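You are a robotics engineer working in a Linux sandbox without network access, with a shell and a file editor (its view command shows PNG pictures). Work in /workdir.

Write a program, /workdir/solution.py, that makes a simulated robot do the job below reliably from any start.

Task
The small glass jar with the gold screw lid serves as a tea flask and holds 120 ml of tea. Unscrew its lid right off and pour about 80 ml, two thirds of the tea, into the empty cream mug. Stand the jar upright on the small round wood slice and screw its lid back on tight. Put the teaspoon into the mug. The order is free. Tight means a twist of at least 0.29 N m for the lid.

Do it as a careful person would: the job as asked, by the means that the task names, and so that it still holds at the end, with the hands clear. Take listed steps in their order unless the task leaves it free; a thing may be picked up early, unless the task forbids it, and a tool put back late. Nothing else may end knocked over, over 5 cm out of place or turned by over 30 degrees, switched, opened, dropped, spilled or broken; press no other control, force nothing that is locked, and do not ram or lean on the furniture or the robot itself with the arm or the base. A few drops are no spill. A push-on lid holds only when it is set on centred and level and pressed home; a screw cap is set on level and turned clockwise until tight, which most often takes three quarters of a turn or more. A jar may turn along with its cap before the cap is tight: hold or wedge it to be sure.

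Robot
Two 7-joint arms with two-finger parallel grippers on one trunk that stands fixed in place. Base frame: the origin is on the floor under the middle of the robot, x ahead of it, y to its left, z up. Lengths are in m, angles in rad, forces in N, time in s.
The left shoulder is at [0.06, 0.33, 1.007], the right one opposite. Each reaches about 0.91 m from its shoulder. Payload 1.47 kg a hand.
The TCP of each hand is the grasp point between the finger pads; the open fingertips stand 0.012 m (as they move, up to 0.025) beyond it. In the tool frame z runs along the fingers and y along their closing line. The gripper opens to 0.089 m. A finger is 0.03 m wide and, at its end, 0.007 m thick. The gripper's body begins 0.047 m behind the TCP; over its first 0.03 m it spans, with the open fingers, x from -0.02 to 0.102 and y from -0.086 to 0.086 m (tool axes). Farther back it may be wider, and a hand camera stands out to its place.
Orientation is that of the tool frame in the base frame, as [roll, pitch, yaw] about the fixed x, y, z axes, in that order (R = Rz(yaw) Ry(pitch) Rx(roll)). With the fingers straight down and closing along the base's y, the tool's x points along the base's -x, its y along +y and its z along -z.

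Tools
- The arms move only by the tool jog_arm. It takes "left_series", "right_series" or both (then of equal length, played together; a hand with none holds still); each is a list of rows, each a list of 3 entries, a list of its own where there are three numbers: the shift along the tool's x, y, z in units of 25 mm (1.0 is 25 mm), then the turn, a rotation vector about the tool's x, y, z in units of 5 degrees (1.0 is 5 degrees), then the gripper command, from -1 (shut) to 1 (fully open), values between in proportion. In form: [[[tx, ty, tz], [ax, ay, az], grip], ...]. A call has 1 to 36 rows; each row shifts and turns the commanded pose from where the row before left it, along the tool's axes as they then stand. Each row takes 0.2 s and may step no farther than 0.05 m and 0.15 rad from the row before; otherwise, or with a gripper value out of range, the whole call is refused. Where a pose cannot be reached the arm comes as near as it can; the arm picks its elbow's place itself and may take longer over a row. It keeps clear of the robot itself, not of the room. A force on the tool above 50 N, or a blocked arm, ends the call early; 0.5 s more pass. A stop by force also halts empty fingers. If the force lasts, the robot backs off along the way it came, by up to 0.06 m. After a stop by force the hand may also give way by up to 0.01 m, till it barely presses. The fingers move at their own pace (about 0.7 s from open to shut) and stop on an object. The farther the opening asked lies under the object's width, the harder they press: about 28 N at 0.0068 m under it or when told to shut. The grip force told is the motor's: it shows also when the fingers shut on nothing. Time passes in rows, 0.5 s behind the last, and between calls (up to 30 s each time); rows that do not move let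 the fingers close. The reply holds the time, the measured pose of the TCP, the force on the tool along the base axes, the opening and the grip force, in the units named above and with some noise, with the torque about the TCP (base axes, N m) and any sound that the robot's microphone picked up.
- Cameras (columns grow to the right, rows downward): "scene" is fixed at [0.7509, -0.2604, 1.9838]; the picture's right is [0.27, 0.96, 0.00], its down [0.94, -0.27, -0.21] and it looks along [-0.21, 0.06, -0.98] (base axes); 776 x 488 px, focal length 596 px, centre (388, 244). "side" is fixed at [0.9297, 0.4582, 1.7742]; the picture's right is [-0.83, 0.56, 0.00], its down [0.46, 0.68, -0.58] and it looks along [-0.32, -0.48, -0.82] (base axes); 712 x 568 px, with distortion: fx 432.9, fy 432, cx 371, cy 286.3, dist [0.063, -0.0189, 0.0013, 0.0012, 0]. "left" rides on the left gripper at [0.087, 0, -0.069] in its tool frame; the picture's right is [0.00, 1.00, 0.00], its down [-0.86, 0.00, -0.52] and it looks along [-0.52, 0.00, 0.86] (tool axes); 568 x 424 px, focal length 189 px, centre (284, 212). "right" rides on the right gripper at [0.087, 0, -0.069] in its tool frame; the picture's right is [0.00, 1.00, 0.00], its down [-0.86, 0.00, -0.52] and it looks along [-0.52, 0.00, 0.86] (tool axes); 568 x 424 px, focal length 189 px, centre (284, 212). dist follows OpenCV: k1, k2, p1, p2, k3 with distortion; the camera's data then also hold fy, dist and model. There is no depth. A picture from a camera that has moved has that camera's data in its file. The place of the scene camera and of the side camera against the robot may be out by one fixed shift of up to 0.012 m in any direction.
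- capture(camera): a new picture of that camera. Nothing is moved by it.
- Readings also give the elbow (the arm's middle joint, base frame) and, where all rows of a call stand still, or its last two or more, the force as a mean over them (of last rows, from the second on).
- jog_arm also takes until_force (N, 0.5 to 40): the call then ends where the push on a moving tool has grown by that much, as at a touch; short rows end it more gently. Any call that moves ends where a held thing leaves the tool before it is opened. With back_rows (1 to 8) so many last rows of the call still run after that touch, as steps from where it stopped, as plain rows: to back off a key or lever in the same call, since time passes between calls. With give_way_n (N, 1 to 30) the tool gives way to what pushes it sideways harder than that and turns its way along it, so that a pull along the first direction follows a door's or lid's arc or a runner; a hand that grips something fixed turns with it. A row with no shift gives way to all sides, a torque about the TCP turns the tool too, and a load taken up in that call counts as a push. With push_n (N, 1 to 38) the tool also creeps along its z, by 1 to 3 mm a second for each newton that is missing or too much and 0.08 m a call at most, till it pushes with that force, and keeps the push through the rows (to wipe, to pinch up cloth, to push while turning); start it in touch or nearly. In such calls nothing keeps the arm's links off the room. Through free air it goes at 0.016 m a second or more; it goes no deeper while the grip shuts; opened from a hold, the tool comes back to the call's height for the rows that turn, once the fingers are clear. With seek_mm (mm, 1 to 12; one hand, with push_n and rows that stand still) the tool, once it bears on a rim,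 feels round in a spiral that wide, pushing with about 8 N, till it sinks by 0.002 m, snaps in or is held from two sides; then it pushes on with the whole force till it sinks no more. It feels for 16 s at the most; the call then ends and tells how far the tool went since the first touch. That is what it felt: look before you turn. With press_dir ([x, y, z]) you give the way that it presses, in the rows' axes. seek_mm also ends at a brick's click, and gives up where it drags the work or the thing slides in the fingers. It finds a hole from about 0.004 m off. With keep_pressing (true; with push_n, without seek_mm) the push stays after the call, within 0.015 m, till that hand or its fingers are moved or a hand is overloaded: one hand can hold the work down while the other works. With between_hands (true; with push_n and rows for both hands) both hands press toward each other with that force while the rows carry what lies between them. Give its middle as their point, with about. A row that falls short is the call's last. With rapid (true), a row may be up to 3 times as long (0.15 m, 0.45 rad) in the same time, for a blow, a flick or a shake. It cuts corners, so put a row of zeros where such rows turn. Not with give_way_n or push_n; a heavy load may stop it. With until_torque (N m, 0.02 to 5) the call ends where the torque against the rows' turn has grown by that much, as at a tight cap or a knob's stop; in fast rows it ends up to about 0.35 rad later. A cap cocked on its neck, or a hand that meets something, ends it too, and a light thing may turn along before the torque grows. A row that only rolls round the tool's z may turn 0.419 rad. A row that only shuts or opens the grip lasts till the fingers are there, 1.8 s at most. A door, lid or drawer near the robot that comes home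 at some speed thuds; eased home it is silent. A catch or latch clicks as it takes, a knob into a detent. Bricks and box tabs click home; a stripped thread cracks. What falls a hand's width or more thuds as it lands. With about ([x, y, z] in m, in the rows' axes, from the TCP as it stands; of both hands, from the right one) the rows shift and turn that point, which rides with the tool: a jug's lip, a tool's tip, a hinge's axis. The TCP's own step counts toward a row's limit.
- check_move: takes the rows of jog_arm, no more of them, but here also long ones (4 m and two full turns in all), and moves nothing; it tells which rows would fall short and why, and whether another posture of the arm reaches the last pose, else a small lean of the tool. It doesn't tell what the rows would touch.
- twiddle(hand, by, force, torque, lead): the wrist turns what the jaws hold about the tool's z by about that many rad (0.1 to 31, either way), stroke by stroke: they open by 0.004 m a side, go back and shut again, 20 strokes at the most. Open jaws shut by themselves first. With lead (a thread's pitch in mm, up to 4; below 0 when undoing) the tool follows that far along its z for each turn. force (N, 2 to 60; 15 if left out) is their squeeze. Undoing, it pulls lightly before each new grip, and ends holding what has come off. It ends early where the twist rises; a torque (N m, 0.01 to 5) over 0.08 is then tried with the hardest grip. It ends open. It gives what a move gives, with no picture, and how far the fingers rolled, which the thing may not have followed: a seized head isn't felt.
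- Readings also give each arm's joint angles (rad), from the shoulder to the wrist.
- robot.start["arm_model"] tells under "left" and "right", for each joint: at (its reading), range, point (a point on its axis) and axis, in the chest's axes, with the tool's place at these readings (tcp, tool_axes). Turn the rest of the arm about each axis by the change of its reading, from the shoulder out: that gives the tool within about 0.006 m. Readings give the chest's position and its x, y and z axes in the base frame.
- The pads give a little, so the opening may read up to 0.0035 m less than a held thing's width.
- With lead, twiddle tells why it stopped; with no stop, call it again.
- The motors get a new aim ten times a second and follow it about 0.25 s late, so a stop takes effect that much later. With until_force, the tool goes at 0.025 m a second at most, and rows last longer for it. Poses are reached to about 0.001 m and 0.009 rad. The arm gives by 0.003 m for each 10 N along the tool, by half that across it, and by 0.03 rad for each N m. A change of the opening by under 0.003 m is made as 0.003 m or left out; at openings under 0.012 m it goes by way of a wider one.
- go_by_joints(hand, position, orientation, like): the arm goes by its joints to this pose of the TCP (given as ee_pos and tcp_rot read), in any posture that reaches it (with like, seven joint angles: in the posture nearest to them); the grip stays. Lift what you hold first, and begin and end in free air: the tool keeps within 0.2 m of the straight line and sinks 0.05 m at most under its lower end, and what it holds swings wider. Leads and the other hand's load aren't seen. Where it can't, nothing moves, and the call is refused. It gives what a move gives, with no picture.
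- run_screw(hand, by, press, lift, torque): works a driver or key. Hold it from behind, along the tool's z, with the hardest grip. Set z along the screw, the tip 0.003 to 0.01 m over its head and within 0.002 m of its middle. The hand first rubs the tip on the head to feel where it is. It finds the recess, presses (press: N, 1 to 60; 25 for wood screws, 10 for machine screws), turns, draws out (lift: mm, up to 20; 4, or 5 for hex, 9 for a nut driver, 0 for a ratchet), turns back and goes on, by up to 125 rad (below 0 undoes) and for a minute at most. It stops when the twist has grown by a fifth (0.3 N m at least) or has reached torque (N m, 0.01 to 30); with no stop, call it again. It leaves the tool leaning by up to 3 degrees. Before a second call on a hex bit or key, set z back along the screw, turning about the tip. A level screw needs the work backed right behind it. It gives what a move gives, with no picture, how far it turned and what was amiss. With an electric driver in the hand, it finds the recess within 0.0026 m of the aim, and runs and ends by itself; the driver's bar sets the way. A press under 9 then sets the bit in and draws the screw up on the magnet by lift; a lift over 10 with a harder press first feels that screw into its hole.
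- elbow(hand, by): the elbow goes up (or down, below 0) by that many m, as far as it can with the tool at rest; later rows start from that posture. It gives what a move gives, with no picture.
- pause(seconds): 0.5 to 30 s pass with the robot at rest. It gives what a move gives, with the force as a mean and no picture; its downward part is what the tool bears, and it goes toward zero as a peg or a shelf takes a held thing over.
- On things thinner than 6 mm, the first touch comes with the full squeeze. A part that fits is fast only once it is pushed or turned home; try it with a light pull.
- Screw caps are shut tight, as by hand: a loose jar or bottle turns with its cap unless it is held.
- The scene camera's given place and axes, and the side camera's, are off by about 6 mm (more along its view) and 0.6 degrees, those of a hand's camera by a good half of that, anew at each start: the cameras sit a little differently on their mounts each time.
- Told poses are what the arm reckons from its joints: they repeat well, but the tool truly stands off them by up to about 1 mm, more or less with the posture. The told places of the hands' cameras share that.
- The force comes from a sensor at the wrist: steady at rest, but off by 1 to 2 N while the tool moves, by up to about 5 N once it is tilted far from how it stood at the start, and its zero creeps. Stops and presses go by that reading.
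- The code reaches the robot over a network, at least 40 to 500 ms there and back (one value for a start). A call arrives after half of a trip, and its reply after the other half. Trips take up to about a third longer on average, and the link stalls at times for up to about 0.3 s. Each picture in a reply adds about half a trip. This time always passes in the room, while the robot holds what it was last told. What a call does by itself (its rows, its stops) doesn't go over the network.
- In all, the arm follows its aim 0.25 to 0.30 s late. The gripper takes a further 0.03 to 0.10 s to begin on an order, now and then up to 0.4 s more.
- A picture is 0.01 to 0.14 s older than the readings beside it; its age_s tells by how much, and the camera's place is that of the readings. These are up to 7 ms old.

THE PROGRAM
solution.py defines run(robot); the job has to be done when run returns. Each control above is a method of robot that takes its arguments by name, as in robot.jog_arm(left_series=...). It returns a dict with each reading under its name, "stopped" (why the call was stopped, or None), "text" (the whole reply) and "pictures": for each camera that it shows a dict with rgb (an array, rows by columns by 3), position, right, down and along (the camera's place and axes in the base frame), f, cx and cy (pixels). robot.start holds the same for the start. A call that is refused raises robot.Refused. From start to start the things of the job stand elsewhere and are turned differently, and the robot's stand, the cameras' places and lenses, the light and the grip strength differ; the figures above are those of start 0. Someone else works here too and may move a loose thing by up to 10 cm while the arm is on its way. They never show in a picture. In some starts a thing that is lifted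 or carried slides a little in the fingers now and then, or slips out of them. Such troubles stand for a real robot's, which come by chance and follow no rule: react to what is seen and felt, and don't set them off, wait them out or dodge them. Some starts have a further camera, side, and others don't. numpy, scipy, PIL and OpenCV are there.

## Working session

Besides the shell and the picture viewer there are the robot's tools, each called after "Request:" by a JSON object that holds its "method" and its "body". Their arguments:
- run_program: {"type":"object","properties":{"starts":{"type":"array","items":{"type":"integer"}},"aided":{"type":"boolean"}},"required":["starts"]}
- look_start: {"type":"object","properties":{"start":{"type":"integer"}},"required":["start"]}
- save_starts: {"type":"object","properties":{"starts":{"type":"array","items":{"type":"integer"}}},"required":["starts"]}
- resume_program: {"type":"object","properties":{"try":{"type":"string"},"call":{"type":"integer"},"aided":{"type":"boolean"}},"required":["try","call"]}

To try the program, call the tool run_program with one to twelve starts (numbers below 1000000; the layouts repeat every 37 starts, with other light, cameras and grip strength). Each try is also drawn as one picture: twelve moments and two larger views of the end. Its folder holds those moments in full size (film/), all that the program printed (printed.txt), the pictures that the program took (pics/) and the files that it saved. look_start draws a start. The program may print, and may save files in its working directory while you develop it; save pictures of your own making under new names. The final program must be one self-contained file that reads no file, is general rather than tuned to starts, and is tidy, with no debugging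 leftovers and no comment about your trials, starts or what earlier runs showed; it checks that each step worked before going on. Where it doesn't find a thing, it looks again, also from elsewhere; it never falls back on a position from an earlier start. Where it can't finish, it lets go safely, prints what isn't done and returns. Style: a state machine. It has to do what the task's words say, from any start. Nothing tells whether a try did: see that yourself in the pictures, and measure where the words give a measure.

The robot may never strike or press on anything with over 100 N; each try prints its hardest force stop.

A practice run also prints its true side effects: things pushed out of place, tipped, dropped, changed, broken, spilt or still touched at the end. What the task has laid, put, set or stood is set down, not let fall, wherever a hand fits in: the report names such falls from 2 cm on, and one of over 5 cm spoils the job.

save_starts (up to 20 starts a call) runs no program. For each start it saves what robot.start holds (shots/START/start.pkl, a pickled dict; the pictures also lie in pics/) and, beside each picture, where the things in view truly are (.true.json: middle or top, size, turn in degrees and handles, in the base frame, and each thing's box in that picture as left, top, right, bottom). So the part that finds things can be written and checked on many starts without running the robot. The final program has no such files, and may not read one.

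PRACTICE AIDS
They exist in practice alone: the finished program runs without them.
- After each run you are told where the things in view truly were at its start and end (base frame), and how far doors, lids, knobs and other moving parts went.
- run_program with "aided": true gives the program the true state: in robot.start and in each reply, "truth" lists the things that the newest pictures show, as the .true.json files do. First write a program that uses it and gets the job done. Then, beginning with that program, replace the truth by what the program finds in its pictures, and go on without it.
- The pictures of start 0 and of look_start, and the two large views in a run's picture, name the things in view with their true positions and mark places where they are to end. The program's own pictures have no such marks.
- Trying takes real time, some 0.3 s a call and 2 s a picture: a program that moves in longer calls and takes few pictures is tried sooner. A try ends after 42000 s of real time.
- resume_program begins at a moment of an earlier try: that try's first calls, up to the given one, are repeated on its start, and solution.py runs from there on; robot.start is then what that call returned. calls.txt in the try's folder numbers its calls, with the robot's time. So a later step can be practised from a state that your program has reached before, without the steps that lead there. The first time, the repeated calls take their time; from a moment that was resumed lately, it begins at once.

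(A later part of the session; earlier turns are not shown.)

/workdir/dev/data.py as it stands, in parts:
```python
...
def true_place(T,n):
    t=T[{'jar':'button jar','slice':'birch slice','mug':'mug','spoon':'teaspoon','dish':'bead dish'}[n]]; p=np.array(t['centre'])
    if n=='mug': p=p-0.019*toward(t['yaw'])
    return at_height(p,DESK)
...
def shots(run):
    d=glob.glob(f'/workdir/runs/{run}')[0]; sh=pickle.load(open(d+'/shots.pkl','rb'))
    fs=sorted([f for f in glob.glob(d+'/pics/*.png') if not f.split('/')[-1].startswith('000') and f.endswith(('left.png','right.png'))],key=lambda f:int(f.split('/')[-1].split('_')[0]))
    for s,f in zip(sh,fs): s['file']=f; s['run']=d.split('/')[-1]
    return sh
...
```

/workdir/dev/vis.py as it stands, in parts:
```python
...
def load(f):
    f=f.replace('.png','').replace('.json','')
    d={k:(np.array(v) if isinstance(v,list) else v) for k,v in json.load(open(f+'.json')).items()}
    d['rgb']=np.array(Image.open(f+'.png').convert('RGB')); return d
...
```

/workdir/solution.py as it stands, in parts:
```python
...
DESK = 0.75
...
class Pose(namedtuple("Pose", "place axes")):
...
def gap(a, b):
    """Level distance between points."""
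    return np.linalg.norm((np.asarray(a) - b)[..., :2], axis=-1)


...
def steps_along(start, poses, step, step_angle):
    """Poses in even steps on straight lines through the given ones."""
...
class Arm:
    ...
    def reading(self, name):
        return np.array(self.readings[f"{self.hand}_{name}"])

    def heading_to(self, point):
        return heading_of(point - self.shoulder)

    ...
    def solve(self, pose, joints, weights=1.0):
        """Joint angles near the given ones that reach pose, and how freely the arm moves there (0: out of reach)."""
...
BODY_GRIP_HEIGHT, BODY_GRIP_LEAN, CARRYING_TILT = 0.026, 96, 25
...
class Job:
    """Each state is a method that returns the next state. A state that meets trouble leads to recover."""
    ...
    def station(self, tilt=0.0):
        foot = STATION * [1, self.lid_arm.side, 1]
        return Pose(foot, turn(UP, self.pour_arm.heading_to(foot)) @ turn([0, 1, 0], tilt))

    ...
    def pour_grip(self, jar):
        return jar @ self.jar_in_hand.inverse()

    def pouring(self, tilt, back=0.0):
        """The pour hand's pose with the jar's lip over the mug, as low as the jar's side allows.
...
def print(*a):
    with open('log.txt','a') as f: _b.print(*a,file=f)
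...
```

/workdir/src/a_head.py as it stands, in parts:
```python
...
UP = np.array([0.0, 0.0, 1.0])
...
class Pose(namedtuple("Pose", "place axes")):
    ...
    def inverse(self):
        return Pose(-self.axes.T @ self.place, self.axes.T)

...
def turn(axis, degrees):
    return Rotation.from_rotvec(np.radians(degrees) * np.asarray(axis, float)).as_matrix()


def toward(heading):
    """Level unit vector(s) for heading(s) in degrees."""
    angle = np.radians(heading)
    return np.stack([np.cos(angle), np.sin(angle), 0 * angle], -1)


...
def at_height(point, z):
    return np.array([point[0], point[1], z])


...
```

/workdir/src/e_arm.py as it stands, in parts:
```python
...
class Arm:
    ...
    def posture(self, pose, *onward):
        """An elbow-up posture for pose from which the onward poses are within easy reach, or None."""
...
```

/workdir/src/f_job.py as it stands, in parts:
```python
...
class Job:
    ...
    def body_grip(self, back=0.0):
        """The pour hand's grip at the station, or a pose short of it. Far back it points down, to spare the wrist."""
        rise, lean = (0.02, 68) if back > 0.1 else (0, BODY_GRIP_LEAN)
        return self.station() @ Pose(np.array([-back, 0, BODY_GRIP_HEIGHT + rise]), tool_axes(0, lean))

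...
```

```bash
cd /workdir; grep -n -E 'take_spoon|put_spoon|lay_spoon|let_go|Trouble|recover' runs/018_start40/log.txt | cut -c1-200 | (head -32; echo ...; tail -22)
```

```text
159:129 [769] 223.3 take_spoon go_ l 0  [0.7403, 0.1333, 0.9407] [-3.14, -0.284, 0.028] F [0.9, 0.5, -0.2] T [-0.07, 0.12, -0.02] w 0.0888 0.1 q [0.33, 0.66, -0.03, 1.27, -0.09, 0.95, 0.38] 
160:130 LOOK take_spoon left button jar [0.671, -0.232, 0.802] t0 y56.0 lid [0.671, -0.232, 0.842] t0 y112.0 teaspoon [0.759, 0.122, 0.757] t0 y-179.0
161:   SIGHT take_spoon spoon fit 0.92 [0.76, 0.123] err [1.0, 1.0] 0
162:131 [773] 226.2 take_spoon jog l 7  [0.7738, 0.1234, 0.7977] [3.14, -0.274, 0.028] F [0.7, 0.3, -0.6] T [-0.04, 0.07, 0.0] w 0.0216 0.0 q [0.32, 0.98, -0.03, 1.13, -0.09, 0.77, 0.39] 
163:132 [777] 229.9 take_spoon jog l 18 {'until_force': 3} [0.7736, 0.1235, 0.7773] [3.14, -0.274, 0.019] F [0.7, 0.1, -0.4] T [0.0, 0.08, 0.02] w 0.0216 0.1 q [0.32, 1.01, -0.03, 1.13, -0.09, 0.74, 0
164:133 [778] 230.8 take_spoon jog l 1  [0.7737, 0.1235, 0.7773] [3.14, -0.274, 0.021] F [0.6, 0.1, -0.5] T [0.0, 0.06, 0.02] w 0.0216 0.2 q [0.32, 1.01, -0.03, 1.14, -0.09, 0.73, 0.38] 
165:134 [780] 232.0 take_spoon jog l 1  [0.7736, 0.1235, 0.7772] [-3.138, -0.281, 0.019] F [0.6, 0.1, -0.5] T [-0.01, 0.05, 0.01] w 0.0072 27.9 q [0.32, 1.01, -0.04, 1.14, -0.09, 0.72, 0.39] 
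166:135 [785] 235.0 take_spoon jog l 12  [0.7405, 0.1337, 0.9405] [3.138, -0.276, 0.03] F [0.6, 0.0, -0.9] T [0.0, 0.06, 0.01] w 0.0072 28.2 q [0.32, 0.67, -0.03, 1.26, -0.08, 0.96, 0.37] 
167:136 [787] 236.3 put_spoon_in go_ l 0  [0.732, -0.1041, 0.9595] [-3.142, -0.642, -0.576] F [1.4, 0.7, -1.4] T [-0.14, 0.07, -0.1] w 0.0072 27.7 q [0.57, 0.79, 0.01, 1.18, -0.0, 0.52, 0.0] 
168:137 LOOK put_spoon_in left button jar [0.671, -0.232, 0.802] t0 y56.0 lid [0.671, -0.232, 0.842] t0 y112.0 teaspoon [0.726, -0.101, 0.936] t21 y147.0
169:   SIGHT put_spoon_in mug fit 0.79 [0.838, -0.173] err [-0.9, 0.9]
170:Trouble in put_spoon_in: the mug is out of reach with the spoon
171:138 [790] 237.6 recover jog r 1  [0.5604, -0.4199, 0.9998] [3.137, -0.613, 0.003] F [0.3, 0.0, 0.1] T [-0.01, 0.03, 0.0] w 0.0888 0.0 q [-0.17, -0.22, -0.01, 2.43, 0.3, 0.34, -0.44] 
172:139 [791] 238.4 recover go_ r 0  [0.5604, -0.4199, 0.9998] [3.137, -0.613, 0.003] F [0.3, 0.0, 0.4] T [0.0, 0.05, 0.01] w 0.0888 0.0 q [-0.17, -0.22, -0.01, 2.43, 0.3, 0.34, -0.44] 
173:140 [794] 239.8 lay_spoon_handy go_ l 0  [0.7084, 0.2815, 0.9406] [-3.141, -0.281, 0.028] F [1.1, 0.6, -0.7] T [-0.04, 0.12, 0.0] w 0.0072 27.7 q [0.09, 0.43, -0.0, 1.63, -0.04, 0.8, 0.14] 
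174:141 [797] 241.8 lay_spoon_handy jog l 7  [0.7189, 0.2806, 0.7976] [-3.14, -0.279, 0.026] F [0.8, 0.4, -0.7] T [-0.05, 0.1, 0.0] w 0.0072 27.7 q [0.09, 0.67, -0.01, 1.69, -0.05, 0.5, 0.15] 
175:142 [801] 245.1 lay_spoon_handy jog l 12 {'until_force': 3} [0.7199, 0.2798, 0.7771] [-3.14, -0.281, 0.026] F [1.2, 0.1, -0.3] T [-0.01, 0.09, 0.0] w 0.0072 28.1 q [0.09, 0.72, -0.01, 1.68, -0.05,
176:143 [803] 246.1 lay_spoon_handy jog l 1  [0.7198, 0.2798, 0.7772] [-3.14, -0.28, 0.026] F [0.7, 0.0, 0.0] T [0.0, 0.1, 0.0] w 0.0232 0.1 q [0.09, 0.72, -0.01, 1.68, -0.05, 0.47, 0.16] 
177:144 [805] 248.3 lay_spoon_handy jog l 7  [0.7078, 0.2817, 0.9407] [-3.14, -0.281, 0.028] F [1.0, 0.3, -0.4] T [-0.05, 0.12, -0.01] w 0.0232 0.0 q [0.09, 0.43, -0.0, 1.63, -0.04, 0.8, 0.14] 
178:145 [806] 249.7 lay_spoon_handy jog l 1  [0.7076, 0.2815, 0.9405] [3.14, -0.277, 0.028] F [0.9, 0.4, -0.3] T [-0.06, 0.11, -0.02] w 0.0888 0.0 q [0.09, 0.43, -0.0, 1.63, -0.04, 0.8, 0.13] 
179:146 [808] 251.6 lay_spoon_handy go_ l 0  [0.5593, 0.4204, 0.9998] [-3.14, -0.611, -0.002] F [1.8, -0.1, -1.4] T [0.02, 0.1, 0.02] w 0.0888 0.1 q [-0.2, -0.22, 0.01, 2.43, 0.33, 0.35, -0.46] 
195:158 [830] 269.6 take_spoon go_ l 0  [0.7083, 0.2819, 0.9406] [-3.136, 0.0, 0.03] F [0.6, 0.0, -0.2] T [0.0, 0.08, 0.01] w 0.0888 0.1 q [0.08, 0.67, -0.01, 1.17, 0.0, 1.3, 0.1] 
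196:159 LOOK take_spoon left button jar [0.671, -0.232, 0.802] t0 y56.0 lid [0.671, -0.232, 0.842] t0 y112.0 teaspoon [0.705, 0.279, 0.757] t3 y-178.0
197:   SIGHT take_spoon spoon fit 0.85 [0.709, 0.281] err [4.0, 2.0] 0
198:160 [834] 272.4 take_spoon jog l 7  [0.7304, 0.2805, 0.7948] [3.136, 0.0, 0.019] F [0.0, -0.1, -0.2] T [0.01, 0.0, 0.01] w 0.0216 0.1 q [0.08, 0.9, -0.0, 1.21, 0.01, 1.04, 0.09] 
199:161 [835] 273.2 take_spoon jog l 1  [0.7292, 0.2815, 0.7943] [3.136, 0.001, 0.028] F [0.6, 0.2, -0.4] T [-0.03, 0.09, 0.02] w 0.0216 0.0 q [0.08, 0.89, -0.01, 1.21, 0.01, 1.03, 0.09] 
200:162 [838] 276.9 take_spoon jog l 17 {'until_force': 3} [0.7297, 0.282, 0.774] [-3.134, 0.002, 0.028] F [0.1, 0.4, 0.2] T [-0.05, -0.01, 0.02] w 0.0216 0.1 q [0.08, 0.93, -0.01, 1.22, 0.0, 1.0, 0.1
201:163 [839] 277.8 take_spoon jog l 1  [0.7297, 0.282, 0.774] [-3.134, 0.002, 0.028] F [0.1, 0.3, 0.1] T [-0.04, 0.01, 0.02] w 0.0216 0.1 q [0.08, 0.93, -0.01, 1.22, 0.0, 1.0, 0.1] 
202:164 [840] 279.0 take_spoon jog l 1  [0.7297, 0.282, 0.774] [-3.134, 0.002, 0.028] F [0.0, 0.3, 0.0] T [-0.04, 0.01, 0.02] w 0.0084 28.2 q [0.08, 0.93, -0.01, 1.22, 0.0, 1.0, 0.1] 
203:165 [844] 282.0 take_spoon jog l 12  [0.7076, 0.2836, 0.9399] [3.141, -0.004, 0.028] F [0.2, -0.1, -0.7] T [0.03, 0.03, 0.01] w 0.0084 27.8 q [0.08, 0.66, -0.01, 1.18, 0.01, 1.29, 0.1] 
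204:166 [847] 284.5 put_spoon_in go_ l 0  [0.7321, -0.1033, 0.9593] [-3.138, -0.644, -0.574] F [1.1, 1.0, -1.2] T [-0.15, 0.06, -0.12] w 0.0084 28.0 q [0.57, 0.79, 0.0, 1.18, -0.01, 0.52, 0.0] 
205:167 LOOK put_spoon_in left button jar [0.671, -0.232, 0.802] t0 y56.0 lid [0.671, -0.232, 0.842] t0 y112.0 teaspoon [0.725, -0.099, 0.932] t37 y149.0
...
341:276 [1076] 472.9 take_spoon go_ l 0  [0.7086, 0.2742, 0.9401] [-3.14, -0.005, 0.107] F [-0.1, 0.2, -0.1] T [-0.04, -0.02, 0.0] w 0.0888 0.0 q [0.09, 0.67, -0.01, 1.17, 0.0, 1.3, 0.19] 
342:277 LOOK take_spoon left button jar [0.671, -0.232, 0.802] t0 y56.0 lid [0.671, -0.232, 0.842] t0 y112.0 teaspoon [0.699, 0.269, 0.757] t5 y-175.0
343:   SIGHT take_spoon spoon fit 0.84 [0.705, 0.271] err [6.0, 2.0] 0
344:278 [1080] 475.7 take_spoon jog l 7  [0.725, 0.2723, 0.7946] [-3.14, 0.007, 0.077] F [0.3, 0.2, 0.2] T [-0.01, 0.04, 0.0] w 0.022 0.1 q [0.09, 0.88, -0.0, 1.23, 0.0, 1.03, 0.16] 
345:279 [1081] 476.5 take_spoon jog l 1  [0.7257, 0.2733, 0.7951] [3.137, 0.0, 0.077] F [0.1, 0.2, -0.1] T [-0.04, 0.0, 0.01] w 0.022 0.1 q [0.09, 0.88, -0.0, 1.24, 0.01, 1.02, 0.16] 
346:280 [1085] 480.4 take_spoon jog l 18 {'until_force': 3} [0.7257, 0.2732, 0.774] [3.138, 0.002, 0.077] F [0.7, 0.2, 0.4] T [-0.02, 0.07, 0.01] w 0.022 0.0 q [0.09, 0.91, -0.0, 1.24, 0.01, 0.99, 0.1
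347:281 [1086] 481.2 take_spoon jog l 1  [0.7257, 0.2732, 0.774] [3.137, 0.0, 0.077] F [0.6, 0.1, 0.1] T [0.0, 0.07, 0.0] w 0.022 0.2 q [0.09, 0.91, -0.0, 1.24, 0.01, 0.99, 0.16] 
348:282 [1087] 482.2 take_spoon jog l 1  [0.7258, 0.2728, 0.774] [3.14, -0.003, 0.077] F [0.3, 0.3, 0.0] T [-0.04, 0.03, 0.0] w 0.0084 28.0 q [0.09, 0.91, -0.0, 1.25, 0.01, 0.98, 0.16] 
349:283 [1092] 485.3 take_spoon jog l 12  [0.7079, 0.2747, 0.94] [-3.138, 0.002, 0.077] F [0.3, 0.1, -0.9] T [0.0, 0.04, 0.0] w 0.0084 28.4 q [0.09, 0.68, -0.01, 1.16, 0.0, 1.31, 0.16] 
350:284 [1094] 486.9 put_spoon_in go_ l 0  [0.7321, -0.1043, 0.9599] [3.138, -0.647, -0.571] F [1.0, 0.7, -1.3] T [-0.14, 0.03, -0.1] w 0.0084 27.6 q [0.56, 0.79, 0.01, 1.18, -0.01, 0.52, 0.0] 
351:285 LOOK put_spoon_in left button jar [0.671, -0.232, 0.802] t0 y56.0 lid [0.671, -0.232, 0.842] t0 y112.0 teaspoon [0.723, -0.099, 0.931] t37 y149.0
352:   SIGHT put_spoon_in mug fit 0.84 [0.837, -0.173] err [-1.6, 1.0]
353:Trouble in put_spoon_in: the mug is out of reach with the spoon
354:286 [1099] 489.7 recover jog r 1  [0.5597, -0.42, 1.0001] [-3.138, -0.611, 0.0] F [0.5, 0.2, 0.1] T [-0.04, 0.04, -0.02] w 0.0888 0.1 q [-0.18, -0.22, -0.0, 2.43, 0.32, 0.35, -0.46] 
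355:287 [1100] 490.5 recover go_ r 0  [0.5598, -0.4199, 1.0002] [-3.138, -0.611, 0.0] F [0.3, 0.2, 0.2] T [-0.03, 0.03, -0.02] w 0.0888 0.1 q [-0.18, -0.22, -0.0, 2.43, 0.32, 0.35, -0.46] 
356:288 [1107] 495.5 let_go jog l 22  [0.6799, 0.3299, 0.9921] [-3.14, -0.648, 0.0] F [1.7, -0.3, -1.4] T [0.03, 0.07, 0.0] w 0.0084 27.9 q [0.21, 0.14, -0.21, 2.09, 0.08, 0.27, -0.06] 
357:289 [1119] 503.3 let_go jog l 36 {'until_force': 4} [0.6782, 0.3314, 0.8151] [-3.138, -0.646, 0.0] F [1.5, 0.0, -0.4] T [0.02, 0.13, 0.01] w 0.0084 27.8 q [-0.0, 0.5, 0.04, 2.17, 0.21, -0.18, -0.1
358:290 [1122] 505.8 let_go jog l 13 {'until_force': 4} [0.6782, 0.3318, 0.7777] [-3.138, -0.647, 0.0] F [1.3, -0.2, -0.2] T [0.02, 0.07, 0.02] w 0.0084 28.1 q [-0.04, 0.61, 0.07, 2.15, 0.19, -0.27, -
359:291 [1123] 506.8 let_go jog l 1  [0.6775, 0.331, 0.7779] [-3.138, -0.647, -0.002] F [1.2, 0.6, 0.1] T [-0.01, 0.11, 0.0] w 0.0244 0.1 q [-0.03, 0.6, 0.07, 2.15, 0.19, -0.27, -0.19]  heard: thud, t
360:292 [1125] 508.9 let_go jog l 7  [0.6779, 0.3325, 0.9394] [-3.138, -0.647, 0.0] F [1.6, 0.0, -1.2] T [0.0, 0.08, 0.0] w 0.0244 0.0 q [0.16, 0.22, -0.15, 2.15, 0.14, 0.13, -0.11] 
361:293 [1127] 510.3 let_go jog l 1  [0.6782, 0.3325, 0.9401] [-3.138, -0.647, 0.0] F [1.6, -0.1, -1.3] T [0.01, 0.07, 0.01] w 0.0888 0.0 q [0.16, 0.22, -0.15, 2.15, 0.14, 0.13, -0.11] 
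362:294 [1128] 511.6 let_go go_ l 0  [0.5605, 0.4202, 1.0005] [3.138, -0.616, 0.007] F [1.7, -0.2, -1.0] T [0.02, 0.1, 0.01] w 0.0888 0.0 q [-0.19, -0.22, 0.01, 2.43, 0.33, 0.34, -0.46] 
```

```bash
cd /workdir; sed -n '358,360p' runs/018_start40/log.txt | cut -c150-500; ls runs/018_start40 runs/018_start40/film; cat dev/data.py; cat dev/x2.py
```

```text
28.1 q [-0.04, 0.61, 0.07, 2.15, 0.19, -0.27, -0.19] STOP stopped in row 10 (left hand): the force on the tool changed by as muc
0.07, 2.15, 0.19, -0.27, -0.19]  heard: thud, thud
15, 2.15, 0.14, 0.13, -0.11] 
runs/018_start40:
calls.txt
film
film.png
log.txt
pics
printed.txt
shots.pkl
solution.py

runs/018_start40/film:
00_0s.png
01_24s.png
02_54s.png
03_76s.png
04_108s.png
05_141s.png
06_169s.png
07_213s.png
08_266s.png
09_335s.png
10_419s.png
11_512s.png
import pickle,glob,numpy as np,sys,cv2
sys.path.insert(0,'/workdir/dev')
from vis import row,col,save
np.set_printoptions(precision=3,suppress=True,linewidth=200)
for f in sorted(glob.glob('/workdir/src/*.py')): exec(compile(open(f).read(),f,'exec'))
def true_place(T,n):
    t=T[{'jar':'button jar','slice':'birch slice','mug':'mug','spoon':'teaspoon','dish':'bead dish'}[n]]; p=np.array(t['centre'])
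    if n=='mug': p=p-0.019*toward(t['yaw'])
    return at_height(p,DESK)
def load9(s):
    sh=pickle.load(open(f'/workdir/runs/009_start{s}/shots.pkl','rb'))[:8]
    err={h:M0+mount_error([View(c,Pose(*pose),0.089,M0) for tag,k,c,pose,T in sh[:2] if k==h]) for h in HANDS}
    return [(tag,View(c,Pose(*pose),0.089 if i<7 else 0.022,err[h]),T,c) for i,(tag,h,c,pose,T) in enumerate(sh)]
S9=(0,3,8,10,11,12,16,22,26,31)
M0=np.array([0.0866,0,-0.07])
import time,copy
def blank(vs,p,r):
    o=[]
    for v in vs:
        w=copy.copy(v); w.clear=v.clear.copy(); cv2.fillConvexPoly(w.clear,cv2.convexHull(v.pixels(p+r*toward(np.arange(0,360,20))).astype(np.int32)),0); o.append(w)
    return o
from PIL import Image
def shots(run):
    d=glob.glob(f'/workdir/runs/{run}')[0]; sh=pickle.load(open(d+'/shots.pkl','rb'))
    fs=sorted([f for f in glob.glob(d+'/pics/*.png') if not f.split('/')[-1].startswith('000') and f.endswith(('left.png','right.png'))],key=lambda f:int(f.split('/')[-1].split('_')[0]))
    for s,f in zip(sh,fs): s['file']=f; s['run']=d.split('/')[-1]
    return sh
def rgb(s): return np.array(Image.open(s['file']).convert('RGB'))
def view(s): return View(dict(s['pic'],rgb=rgb(s)),Pose(*s['pose']),s['w'],s['mount'])
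def lab(im,t):
    im=np.ascontiguousarray(im); cv2.putText(im,t,(3,12),0,0.42,(0,255,0)); return im
def sheet(ims,n): save(col([row(ims[i:i+n]) for i in range(0,len(ims),n)]))
_ai=Arm.__init__
def _init(self,robot,hand,readings):
    robot.start=dict(robot.start); robot.start.setdefault('pictures',{})
    if hand not in robot.start['pictures']: robot.start['pictures']=dict(robot.start['pictures'],**robot.r.capture(camera=hand)['pictures'])
    _ai(self,robot,hand,readings)
Arm.__init__=_init
def _hook(job):
    def go():
        L,R=job.arms; job.pour_arm,job.lid_arm=L,R; L.asked_opening=R.asked_opening=0
        st=job.station(); job.jar_in_hand=Pose(st.place+UP*BODY_GRIP_HEIGHT,tool_axes(heading_of(st.axes[:,0]),96)).inverse()@st
        m=job.places['mug']=np.array([0.764,-0.056,DESK]); h=L.heading_to(m)
        P=Pose(at_height(m-0.19*toward(65)-0.02*toward(h),0.85),tool_axes(40,55))
        R.move(P.raised_to(0.95),P)
        at=lambda t: job.pouring(h,t,-0.004-np.interp(t,*OFF))
        L.settle(at(51))
        L.move(*map(at,TILTS),step=0.04,step_angle=0.145); R.look()
        L.move(*map(at,np.r_[[TILTS[-1]]*HOLD,np.arange(TILTS[-1]-8,50,-8)]),step=0.04,step_angle=0.145); R.look()
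        L.move(job.pouring(h,58,0.075)); R.look(); v=L.look(); print('TEA',tea_in_mug(v,sight([v],'mug',m,0.02).place))
    job.run=go
```

```bash
cd /workdir; grep 'teaspoon' runs/018_start40/log.txt | grep LOOK | sed 's/button jar.*teaspoon/teaspoon/' | cut -c1-120 | tail -50; tail -5 runs/018_start40/calls.txt | cut -c1-200; ls runs/018_start40/pics | tail -5
```

```text
51 LOOK hand_over right teaspoon [0.759, 0.122, 0.757] t0 y-179.0
60 LOOK unscrew right teaspoon [0.759, 0.122, 0.757] t0 y-179.0
68 LOOK unscrew right teaspoon [0.759, 0.122, 0.757] t0 y-179.0
72 LOOK approach_mug right teaspoon [0.759, 0.122, 0.757] t0 y-179.0
75 LOOK pour right teaspoon [0.759, 0.122, 0.757] t0 y-179.0
78 LOOK pour right teaspoon [0.759, 0.122, 0.757] t0 y-179.0
82 LOOK set_lid_on right teaspoon [0.759, 0.122, 0.757] t0 y-179.0
91 LOOK tighten right teaspoon [0.759, 0.122, 0.757] t0 y-179.0
103 LOOK take_back right teaspoon [0.759, 0.122, 0.757] t0 y-179.0
112 LOOK take_back right teaspoon [0.759, 0.122, 0.757] t0 y-179.0
118 LOOK stand_jar left teaspoon [0.759, 0.122, 0.757] t0 y-179.0
121 LOOK stand_jar left teaspoon [0.759, 0.122, 0.757] t0 y-179.0
127 LOOK stand_jar left teaspoon [0.759, 0.122, 0.757] t0 y-179.0
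130 LOOK take_spoon left teaspoon [0.759, 0.122, 0.757] t0 y-179.0
137 LOOK put_spoon_in left teaspoon [0.726, -0.101, 0.936] t21 y147.0
148 LOOK survey left teaspoon [0.705, 0.279, 0.757] t3 y-178.0
150 LOOK survey left teaspoon [0.705, 0.279, 0.757] t3 y-178.0
152 LOOK survey right teaspoon [0.705, 0.279, 0.757] t3 y-178.0
154 LOOK survey right teaspoon [0.705, 0.279, 0.757] t3 y-178.0
156 LOOK survey right teaspoon [0.705, 0.279, 0.757] t3 y-178.0
159 LOOK take_spoon left teaspoon [0.705, 0.279, 0.757] t3 y-178.0
167 LOOK put_spoon_in left teaspoon [0.725, -0.099, 0.932] t37 y149.0
178 LOOK survey left teaspoon [0.708, 0.37, 0.757] t5 y-177.0
180 LOOK survey left teaspoon [0.708, 0.37, 0.757] t5 y-177.0
182 LOOK survey right teaspoon [0.708, 0.37, 0.757] t5 y-177.0
184 LOOK survey right teaspoon [0.708, 0.37, 0.757] t5 y-177.0
186 LOOK survey right teaspoon [0.708, 0.37, 0.757] t5 y-177.0
189 LOOK take_spoon left teaspoon [0.708, 0.37, 0.757] t5 y-177.0
196 LOOK put_spoon_in left teaspoon [0.724, -0.1, 0.932] t37 y148.0
207 LOOK survey left teaspoon [0.703, 0.274, 0.757] t5 y-177.0
209 LOOK survey left teaspoon [0.703, 0.274, 0.757] t5 y-177.0
211 LOOK survey right teaspoon [0.703, 0.274, 0.757] t5 y-177.0
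213 LOOK survey right teaspoon [0.703, 0.274, 0.757] t5 y-177.0
215 LOOK survey right teaspoon [0.703, 0.274, 0.757] t5 y-177.0
218 LOOK take_spoon left teaspoon [0.703, 0.274, 0.757] t5 y-177.0
226 LOOK put_spoon_in left teaspoon [0.723, -0.098, 0.931] t37 y149.0
237 LOOK survey left teaspoon [0.704, 0.364, 0.757] t5 y-175.0
239 LOOK survey left teaspoon [0.704, 0.364, 0.757] t5 y-175.0
241 LOOK survey right teaspoon [0.704, 0.364, 0.757] t5 y-175.0
243 LOOK survey right teaspoon [0.704, 0.364, 0.757] t5 y-175.0
245 LOOK survey right teaspoon [0.704, 0.364, 0.757] t5 y-175.0
248 LOOK take_spoon left teaspoon [0.704, 0.364, 0.757] t5 y-175.0
255 LOOK put_spoon_in left teaspoon [0.723, -0.099, 0.931] t37 y149.0
266 LOOK survey left teaspoon [0.699, 0.269, 0.757] t5 y-175.0
268 LOOK survey left teaspoon [0.699, 0.269, 0.757] t5 y-175.0
270 LOOK survey right teaspoon [0.699, 0.269, 0.757] t5 y-175.0
272 LOOK survey right teaspoon [0.699, 0.269, 0.757] t5 y-175.0
274 LOOK survey right teaspoon [0.699, 0.269, 0.757] t5 y-175.0
277 LOOK take_spoon left teaspoon [0.699, 0.269, 0.757] t5 y-175.0
285 LOOK put_spoon_in left teaspoon [0.723, -0.099, 0.931] t37 y149.0
290 505.8 s jog_arm
291 506.8 s jog_arm
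292 508.9 s jog_arm
293 510.3 s jog_arm
294 511.6 s go_by_joints
315_right.png
318_left.json
318_left.png
326_left.json
326_left.png
```

```bash
cd /workdir; grep -l check_move runs/*/solution.py | head; grep -h -i -A3 'check_move\|would fall' runs/*/printed.txt runs/*/log.txt 2>/dev/null | head -20; cat > dev/mk.py <<'E'
exec(open('/workdir/dev/data.py').read())
class R0:
    class Refused(Exception): pass
    start=pickle.load(open('/workdir/shots/0/start.pkl','rb'))
def job_from(s):
    j=Job(R0); j.arms[0].readings.update(s['readings'])
    if s.get('jih'): j.jar_in_hand=Pose(*s['jih'])
    return j
E
python3 - <<'E'
exec(open('/workdir/dev/mk.py').read())
sh=shots('018_start69')
s=[x for x in sh if x['state']=='set_lid_on'][0]
j=job_from(s); L,Rr=j.arms; j.pour_arm,j.lid_arm=L,Rr
L.readings.update({'left_ee_pos':[0.6622, -0.1647, 0.9773],'left_tcp_rot':[-3.108, -1.232, -0.724],'left_joint angles':[0.68, 0.73, 0.01, 1.68, 0.01, -0.5, -0.03]})
j.places['mug']=np.array([0.834,0.067,DESK]); print(L.limits)
for off in (0,15,-15):
    j.pour_heading=L.heading_to(j.places['mug'])+off; back=0.1
    way = [j.pouring(CARRYING_TILT, back), j.pouring(42, back), j.pouring(50), j.pouring(88)]
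    print(off,[(w.place,gap(w.place,L.shoulder).round(3)) for w in way])
    q=L.reading('joint angles')
    for i,p in enumerate(steps_along(L.pose,way+way[::-1]+[j.pour_grip(j.station(25))],0.01,0.03)):
        b=q; q,f=L.solve(p,q)
        if f==0 or np.abs(q-b).max()>0.2: print('  fail',i,p.place,q,f,np.abs(q-b).max()); break
E
```

```text
runs/003_start0/solution.py
right hand would fall short: row 2 (row 2: the arm is stretched; short by 0.23 m and 0.0 rad; no clear posture reaches the last pose from here) ['stopped', 'text', 'right hand would fall short', 'truth', 'pictures']
time_s: 6.9
left_ee_pos: [0.3714, 0.122, 1.1124]
left_tcp_rot: [-3.14, -0.002, -3.141]
[[-3.004 -1.975 -3.004 -0.002 -3.004 -1.608 -3.004]
 [ 3.004  2.009  3.004  3.109  3.004  3.057  3.004]]
0 [(array([0.703, 0.112, 0.912]), np.float64(0.679)), (array([0.693, 0.115, 0.899]), np.float64(0.668)), (array([0.784, 0.084, 0.894]), np.float64(0.765)), (array([0.777, 0.086, 0.891]), np.float64(0.758))]
  fail 70 [0.778 0.086 0.891] [ 0.323  1.16   0.019  0.503 -0.021  1.315 -0.001] 0.0 0.04173645419193939
15 [(array([0.696, 0.076, 0.912]), np.float64(0.684)), (array([0.685, 0.077, 0.899]), np.float64(0.674)), (array([0.782, 0.071, 0.894]), np.float64(0.767)), (array([0.774, 0.071, 0.891]), np.float64(0.76))]
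  fail 66 [0.775 0.071 0.891] [ 0.439  1.247 -0.411  0.372  0.344  1.364  0.226] 0.0 0.36095264501996827
-15 [(array([0.719, 0.144, 0.912]), np.float64(0.685)), (array([0.71 , 0.15 , 0.899]), np.float64(0.674)), (array([0.79 , 0.096, 0.894]), np.float64(0.767)), (array([0.784, 0.1  , 0.891]), np.float64(0.76))]
  fail 73 [0.785 0.1   0.891] [ 0.2    1.252  0.506  0.377 -0.442  1.368 -0.22 ] 0.0 0.401332911312102
```

```bash
cd /workdir; python3 - <<'E'
exec(open('/workdir/dev/mk.py').read())
Ls=pickle.load(open('dev/layouts.pkl','rb'))
j=Job(R0); L,Rr=j.arms
for r in (38,40,41,48,53,63,69):
    T=shots(f'018_start{r}')[7]['truth']
    print(r,[ (true_place(T,n)-true_place(Ls[r%37],n))[:2] for n in('jar','mug','slice','spoon')])
for k in sorted(Ls):
    T=Ls[k]
    print(k,*['%s %.2f/%.2f'%(n,gap(true_place(T,n),L.shoulder),gap(true_place(T,n),Rr.shoulder)) for n in('mug','jar','slice','spoon')], T['teaspoon']['yaw'])
E
```

```text
38 [array([0., 0.]), array([0., 0.]), array([0., 0.]), array([0., 0.])]
40 [array([0., 0.]), array([0., 0.]), array([0., 0.]), array([0., 0.])]
41 [array([0., 0.]), array([0., 0.]), array([0., 0.]), array([0., 0.])]
48 [array([0., 0.]), array([0., 0.]), array([0., 0.]), array([0., 0.])]
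53 [array([0., 0.]), array([0., 0.]), array([0., 0.]), array([0., 0.])]
63 [array([0., 0.]), array([0., 0.]), array([0., 0.]), array([0., 0.])]
69 [array([0., 0.]), array([0., 0.]), array([0., 0.]), array([0., 0.])]
0 mug 0.74/0.78 jar 0.93/0.74 slice 0.83/0.73 spoon 0.71/0.99 73.0
1 mug 0.76/1.03 jar 0.59/0.71 slice 0.81/0.75 spoon 0.59/0.84 169.0
2 mug 0.77/0.87 jar 0.80/0.59 slice 0.88/0.80 spoon 0.63/0.91 -131.0
3 mug 0.93/0.79 jar 1.00/0.74 slice 0.83/0.62 spoon 0.73/0.83 -179.0
4 mug 0.61/0.76 jar 0.90/0.75 slice 0.69/0.90 spoon 0.66/0.95 -5.0
5 mug 0.94/0.80 jar 1.06/0.71 slice 0.98/0.69 spoon 0.70/0.85 -18.0
6 mug 0.77/0.85 jar 0.80/0.66 slice 0.69/0.70 spoon 0.65/1.02 37.0
7 mug 0.78/0.67 jar 1.05/0.71 slice 0.94/0.68 spoon 0.55/0.72 -166.0
8 mug 0.79/0.91 jar 0.88/0.67 slice 0.81/0.77 spoon 0.72/1.03 70.0
9 mug 0.75/0.76 jar 0.81/0.50 slice 0.70/0.57 spoon 0.65/0.83 -48.0
10 mug 0.73/0.82 jar 0.78/0.50 slice 0.55/0.67 spoon 0.60/0.84 -31.0
11 mug 0.73/0.72 jar 0.87/0.68 slice 0.82/0.83 spoon 0.70/0.93 -169.0
12 mug 0.80/0.76 jar 0.94/0.64 slice 0.67/0.63 spoon 0.70/0.87 -40.0
13 mug 0.69/0.94 jar 0.68/0.72 slice 0.88/0.76 spoon 0.60/0.98 164.0
14 mug 0.80/0.76 jar 0.95/0.57 slice 0.85/0.72 spoon 0.69/0.95 -52.0
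15 mug 0.63/0.76 jar 0.81/0.69 slice 0.71/0.62 spoon 0.66/0.93 34.0
16 mug 0.66/0.88 jar 0.90/0.77 slice 0.81/0.60 spoon 0.78/0.91 92.0
17 mug 0.67/0.94 jar 0.76/0.80 slice 0.75/0.91 spoon 0.58/0.95 -98.0
18 mug 0.65/0.74 jar 0.83/0.63 slice 0.70/0.62 spoon 0.66/0.97 -28.0
19 mug 0.76/0.70 jar 1.02/0.70 slice 0.86/0.65 spoon 0.61/0.77 14.0
20 mug 0.69/0.64 jar 0.95/0.60 slice 0.81/0.82 spoon 0.58/0.77 126.0
21 mug 0.84/0.79 jar 0.97/0.72 slice 0.91/0.56 spoon 0.60/0.87 -150.0
22 mug 0.79/0.97 jar 0.89/0.77 slice 0.63/0.80 spoon 0.71/1.02 -62.0
23 mug 0.62/0.78 jar 0.64/0.66 slice 0.77/0.82 spoon 0.55/0.95 -91.0
24 mug 0.82/0.82 jar 0.86/0.65 slice 0.77/0.66 spoon 0.74/0.91 -160.0
25 mug 0.70/0.74 jar 0.86/0.73 slice 0.75/0.95 spoon 0.67/0.99 -173.0
26 mug 0.58/0.77 jar 0.82/0.66 slice 0.78/0.74 spoon 0.76/1.04 111.0
27 mug 0.76/0.76 jar 0.89/0.58 slice 0.91/0.72 spoon 0.64/0.97 100.0
28 mug 0.76/0.75 jar 1.00/0.66 slice 0.76/0.63 spoon 0.75/0.89 148.0
29 mug 0.71/0.83 jar 0.76/0.53 slice 0.84/0.69 spoon 0.59/0.70 4.0
30 mug 0.70/0.67 jar 0.85/0.60 slice 0.89/0.75 spoon 0.70/1.02 71.0
31 mug 0.55/0.73 jar 0.80/0.73 slice 0.75/0.62 spoon 0.65/0.93 4.0
32 mug 0.82/0.87 jar 0.79/0.68 slice 0.90/0.85 spoon 0.61/0.81 -75.0
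33 mug 0.70/0.62 jar 0.96/0.67 slice 0.79/0.78 spoon 0.64/0.89 112.0
34 mug 0.71/0.76 jar 0.95/0.67 slice 0.74/0.67 spoon 0.72/0.96 104.0
35 mug 0.83/0.82 jar 0.85/0.68 slice 1.01/0.77 spoon 0.69/0.97 37.0
36 mug 0.70/0.82 jar 0.82/0.71 slice 0.76/0.77 spoon 0.65/1.04 12.0
```

```bash
cd /workdir; python3 - <<'E'
exec(open('/workdir/dev/mk.py').read())
j=Job(R0); L,Rr=j.arms
print(L.pivots, L.zero_pose.place)
j.pour_arm,j.lid_arm=L,Rr
j.jar_in_hand=j.body_grip().inverse()@j.station()
import time
for d in (0.78,0.80,0.81,0.82,0.83,0.85,0.87,0.89,0.91):
    j.places['mug']=at_height(L.shoulder+d*toward(-20),DESK); o=[]
    for roll,off in ((0,0),(15,30),(15,-30),(30,45),(30,-45)):
        j.pour_heading=-20+off
        jar=j.pouring(86)@j.jar_in_hand@Pose(np.zeros(3),turn(UP,roll))
        p=j.pour_grip(jar); q=L.posture(p)
        o.append('-' if q is None else '%.3f'%L.solve(p,q)[1])
    print(d,o)
E
```

```text
[[ 0.06   0.33   1.007]
 [ 0.06   0.33   1.007]
 [-0.014  0.393  1.283]
 [ 0.026  0.365  1.301]
 [ 0.31   0.166  1.359]
 [ 0.31   0.166  1.359]
 [ 0.371  0.122  1.262]] [0.371 0.122 1.112]
0.78 ['0.065', '-', '0.078', '-', '0.093']
0.8 ['0.047', '-', '0.064', '-', '0.088']
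0.81 ['-', '-', '0.056', '-', '0.084']
0.82 ['-', '-', '0.046', '-', '0.079']
0.83 ['-', '-', '-', '-', '0.072']
0.85 ['-', '-', '-', '-', '0.055']
0.87 ['-', '-', '-', '-', '-']
0.89 ['-', '-', '-', '-', '-']
0.91 ['-', '-', '-', '-', '-']
```

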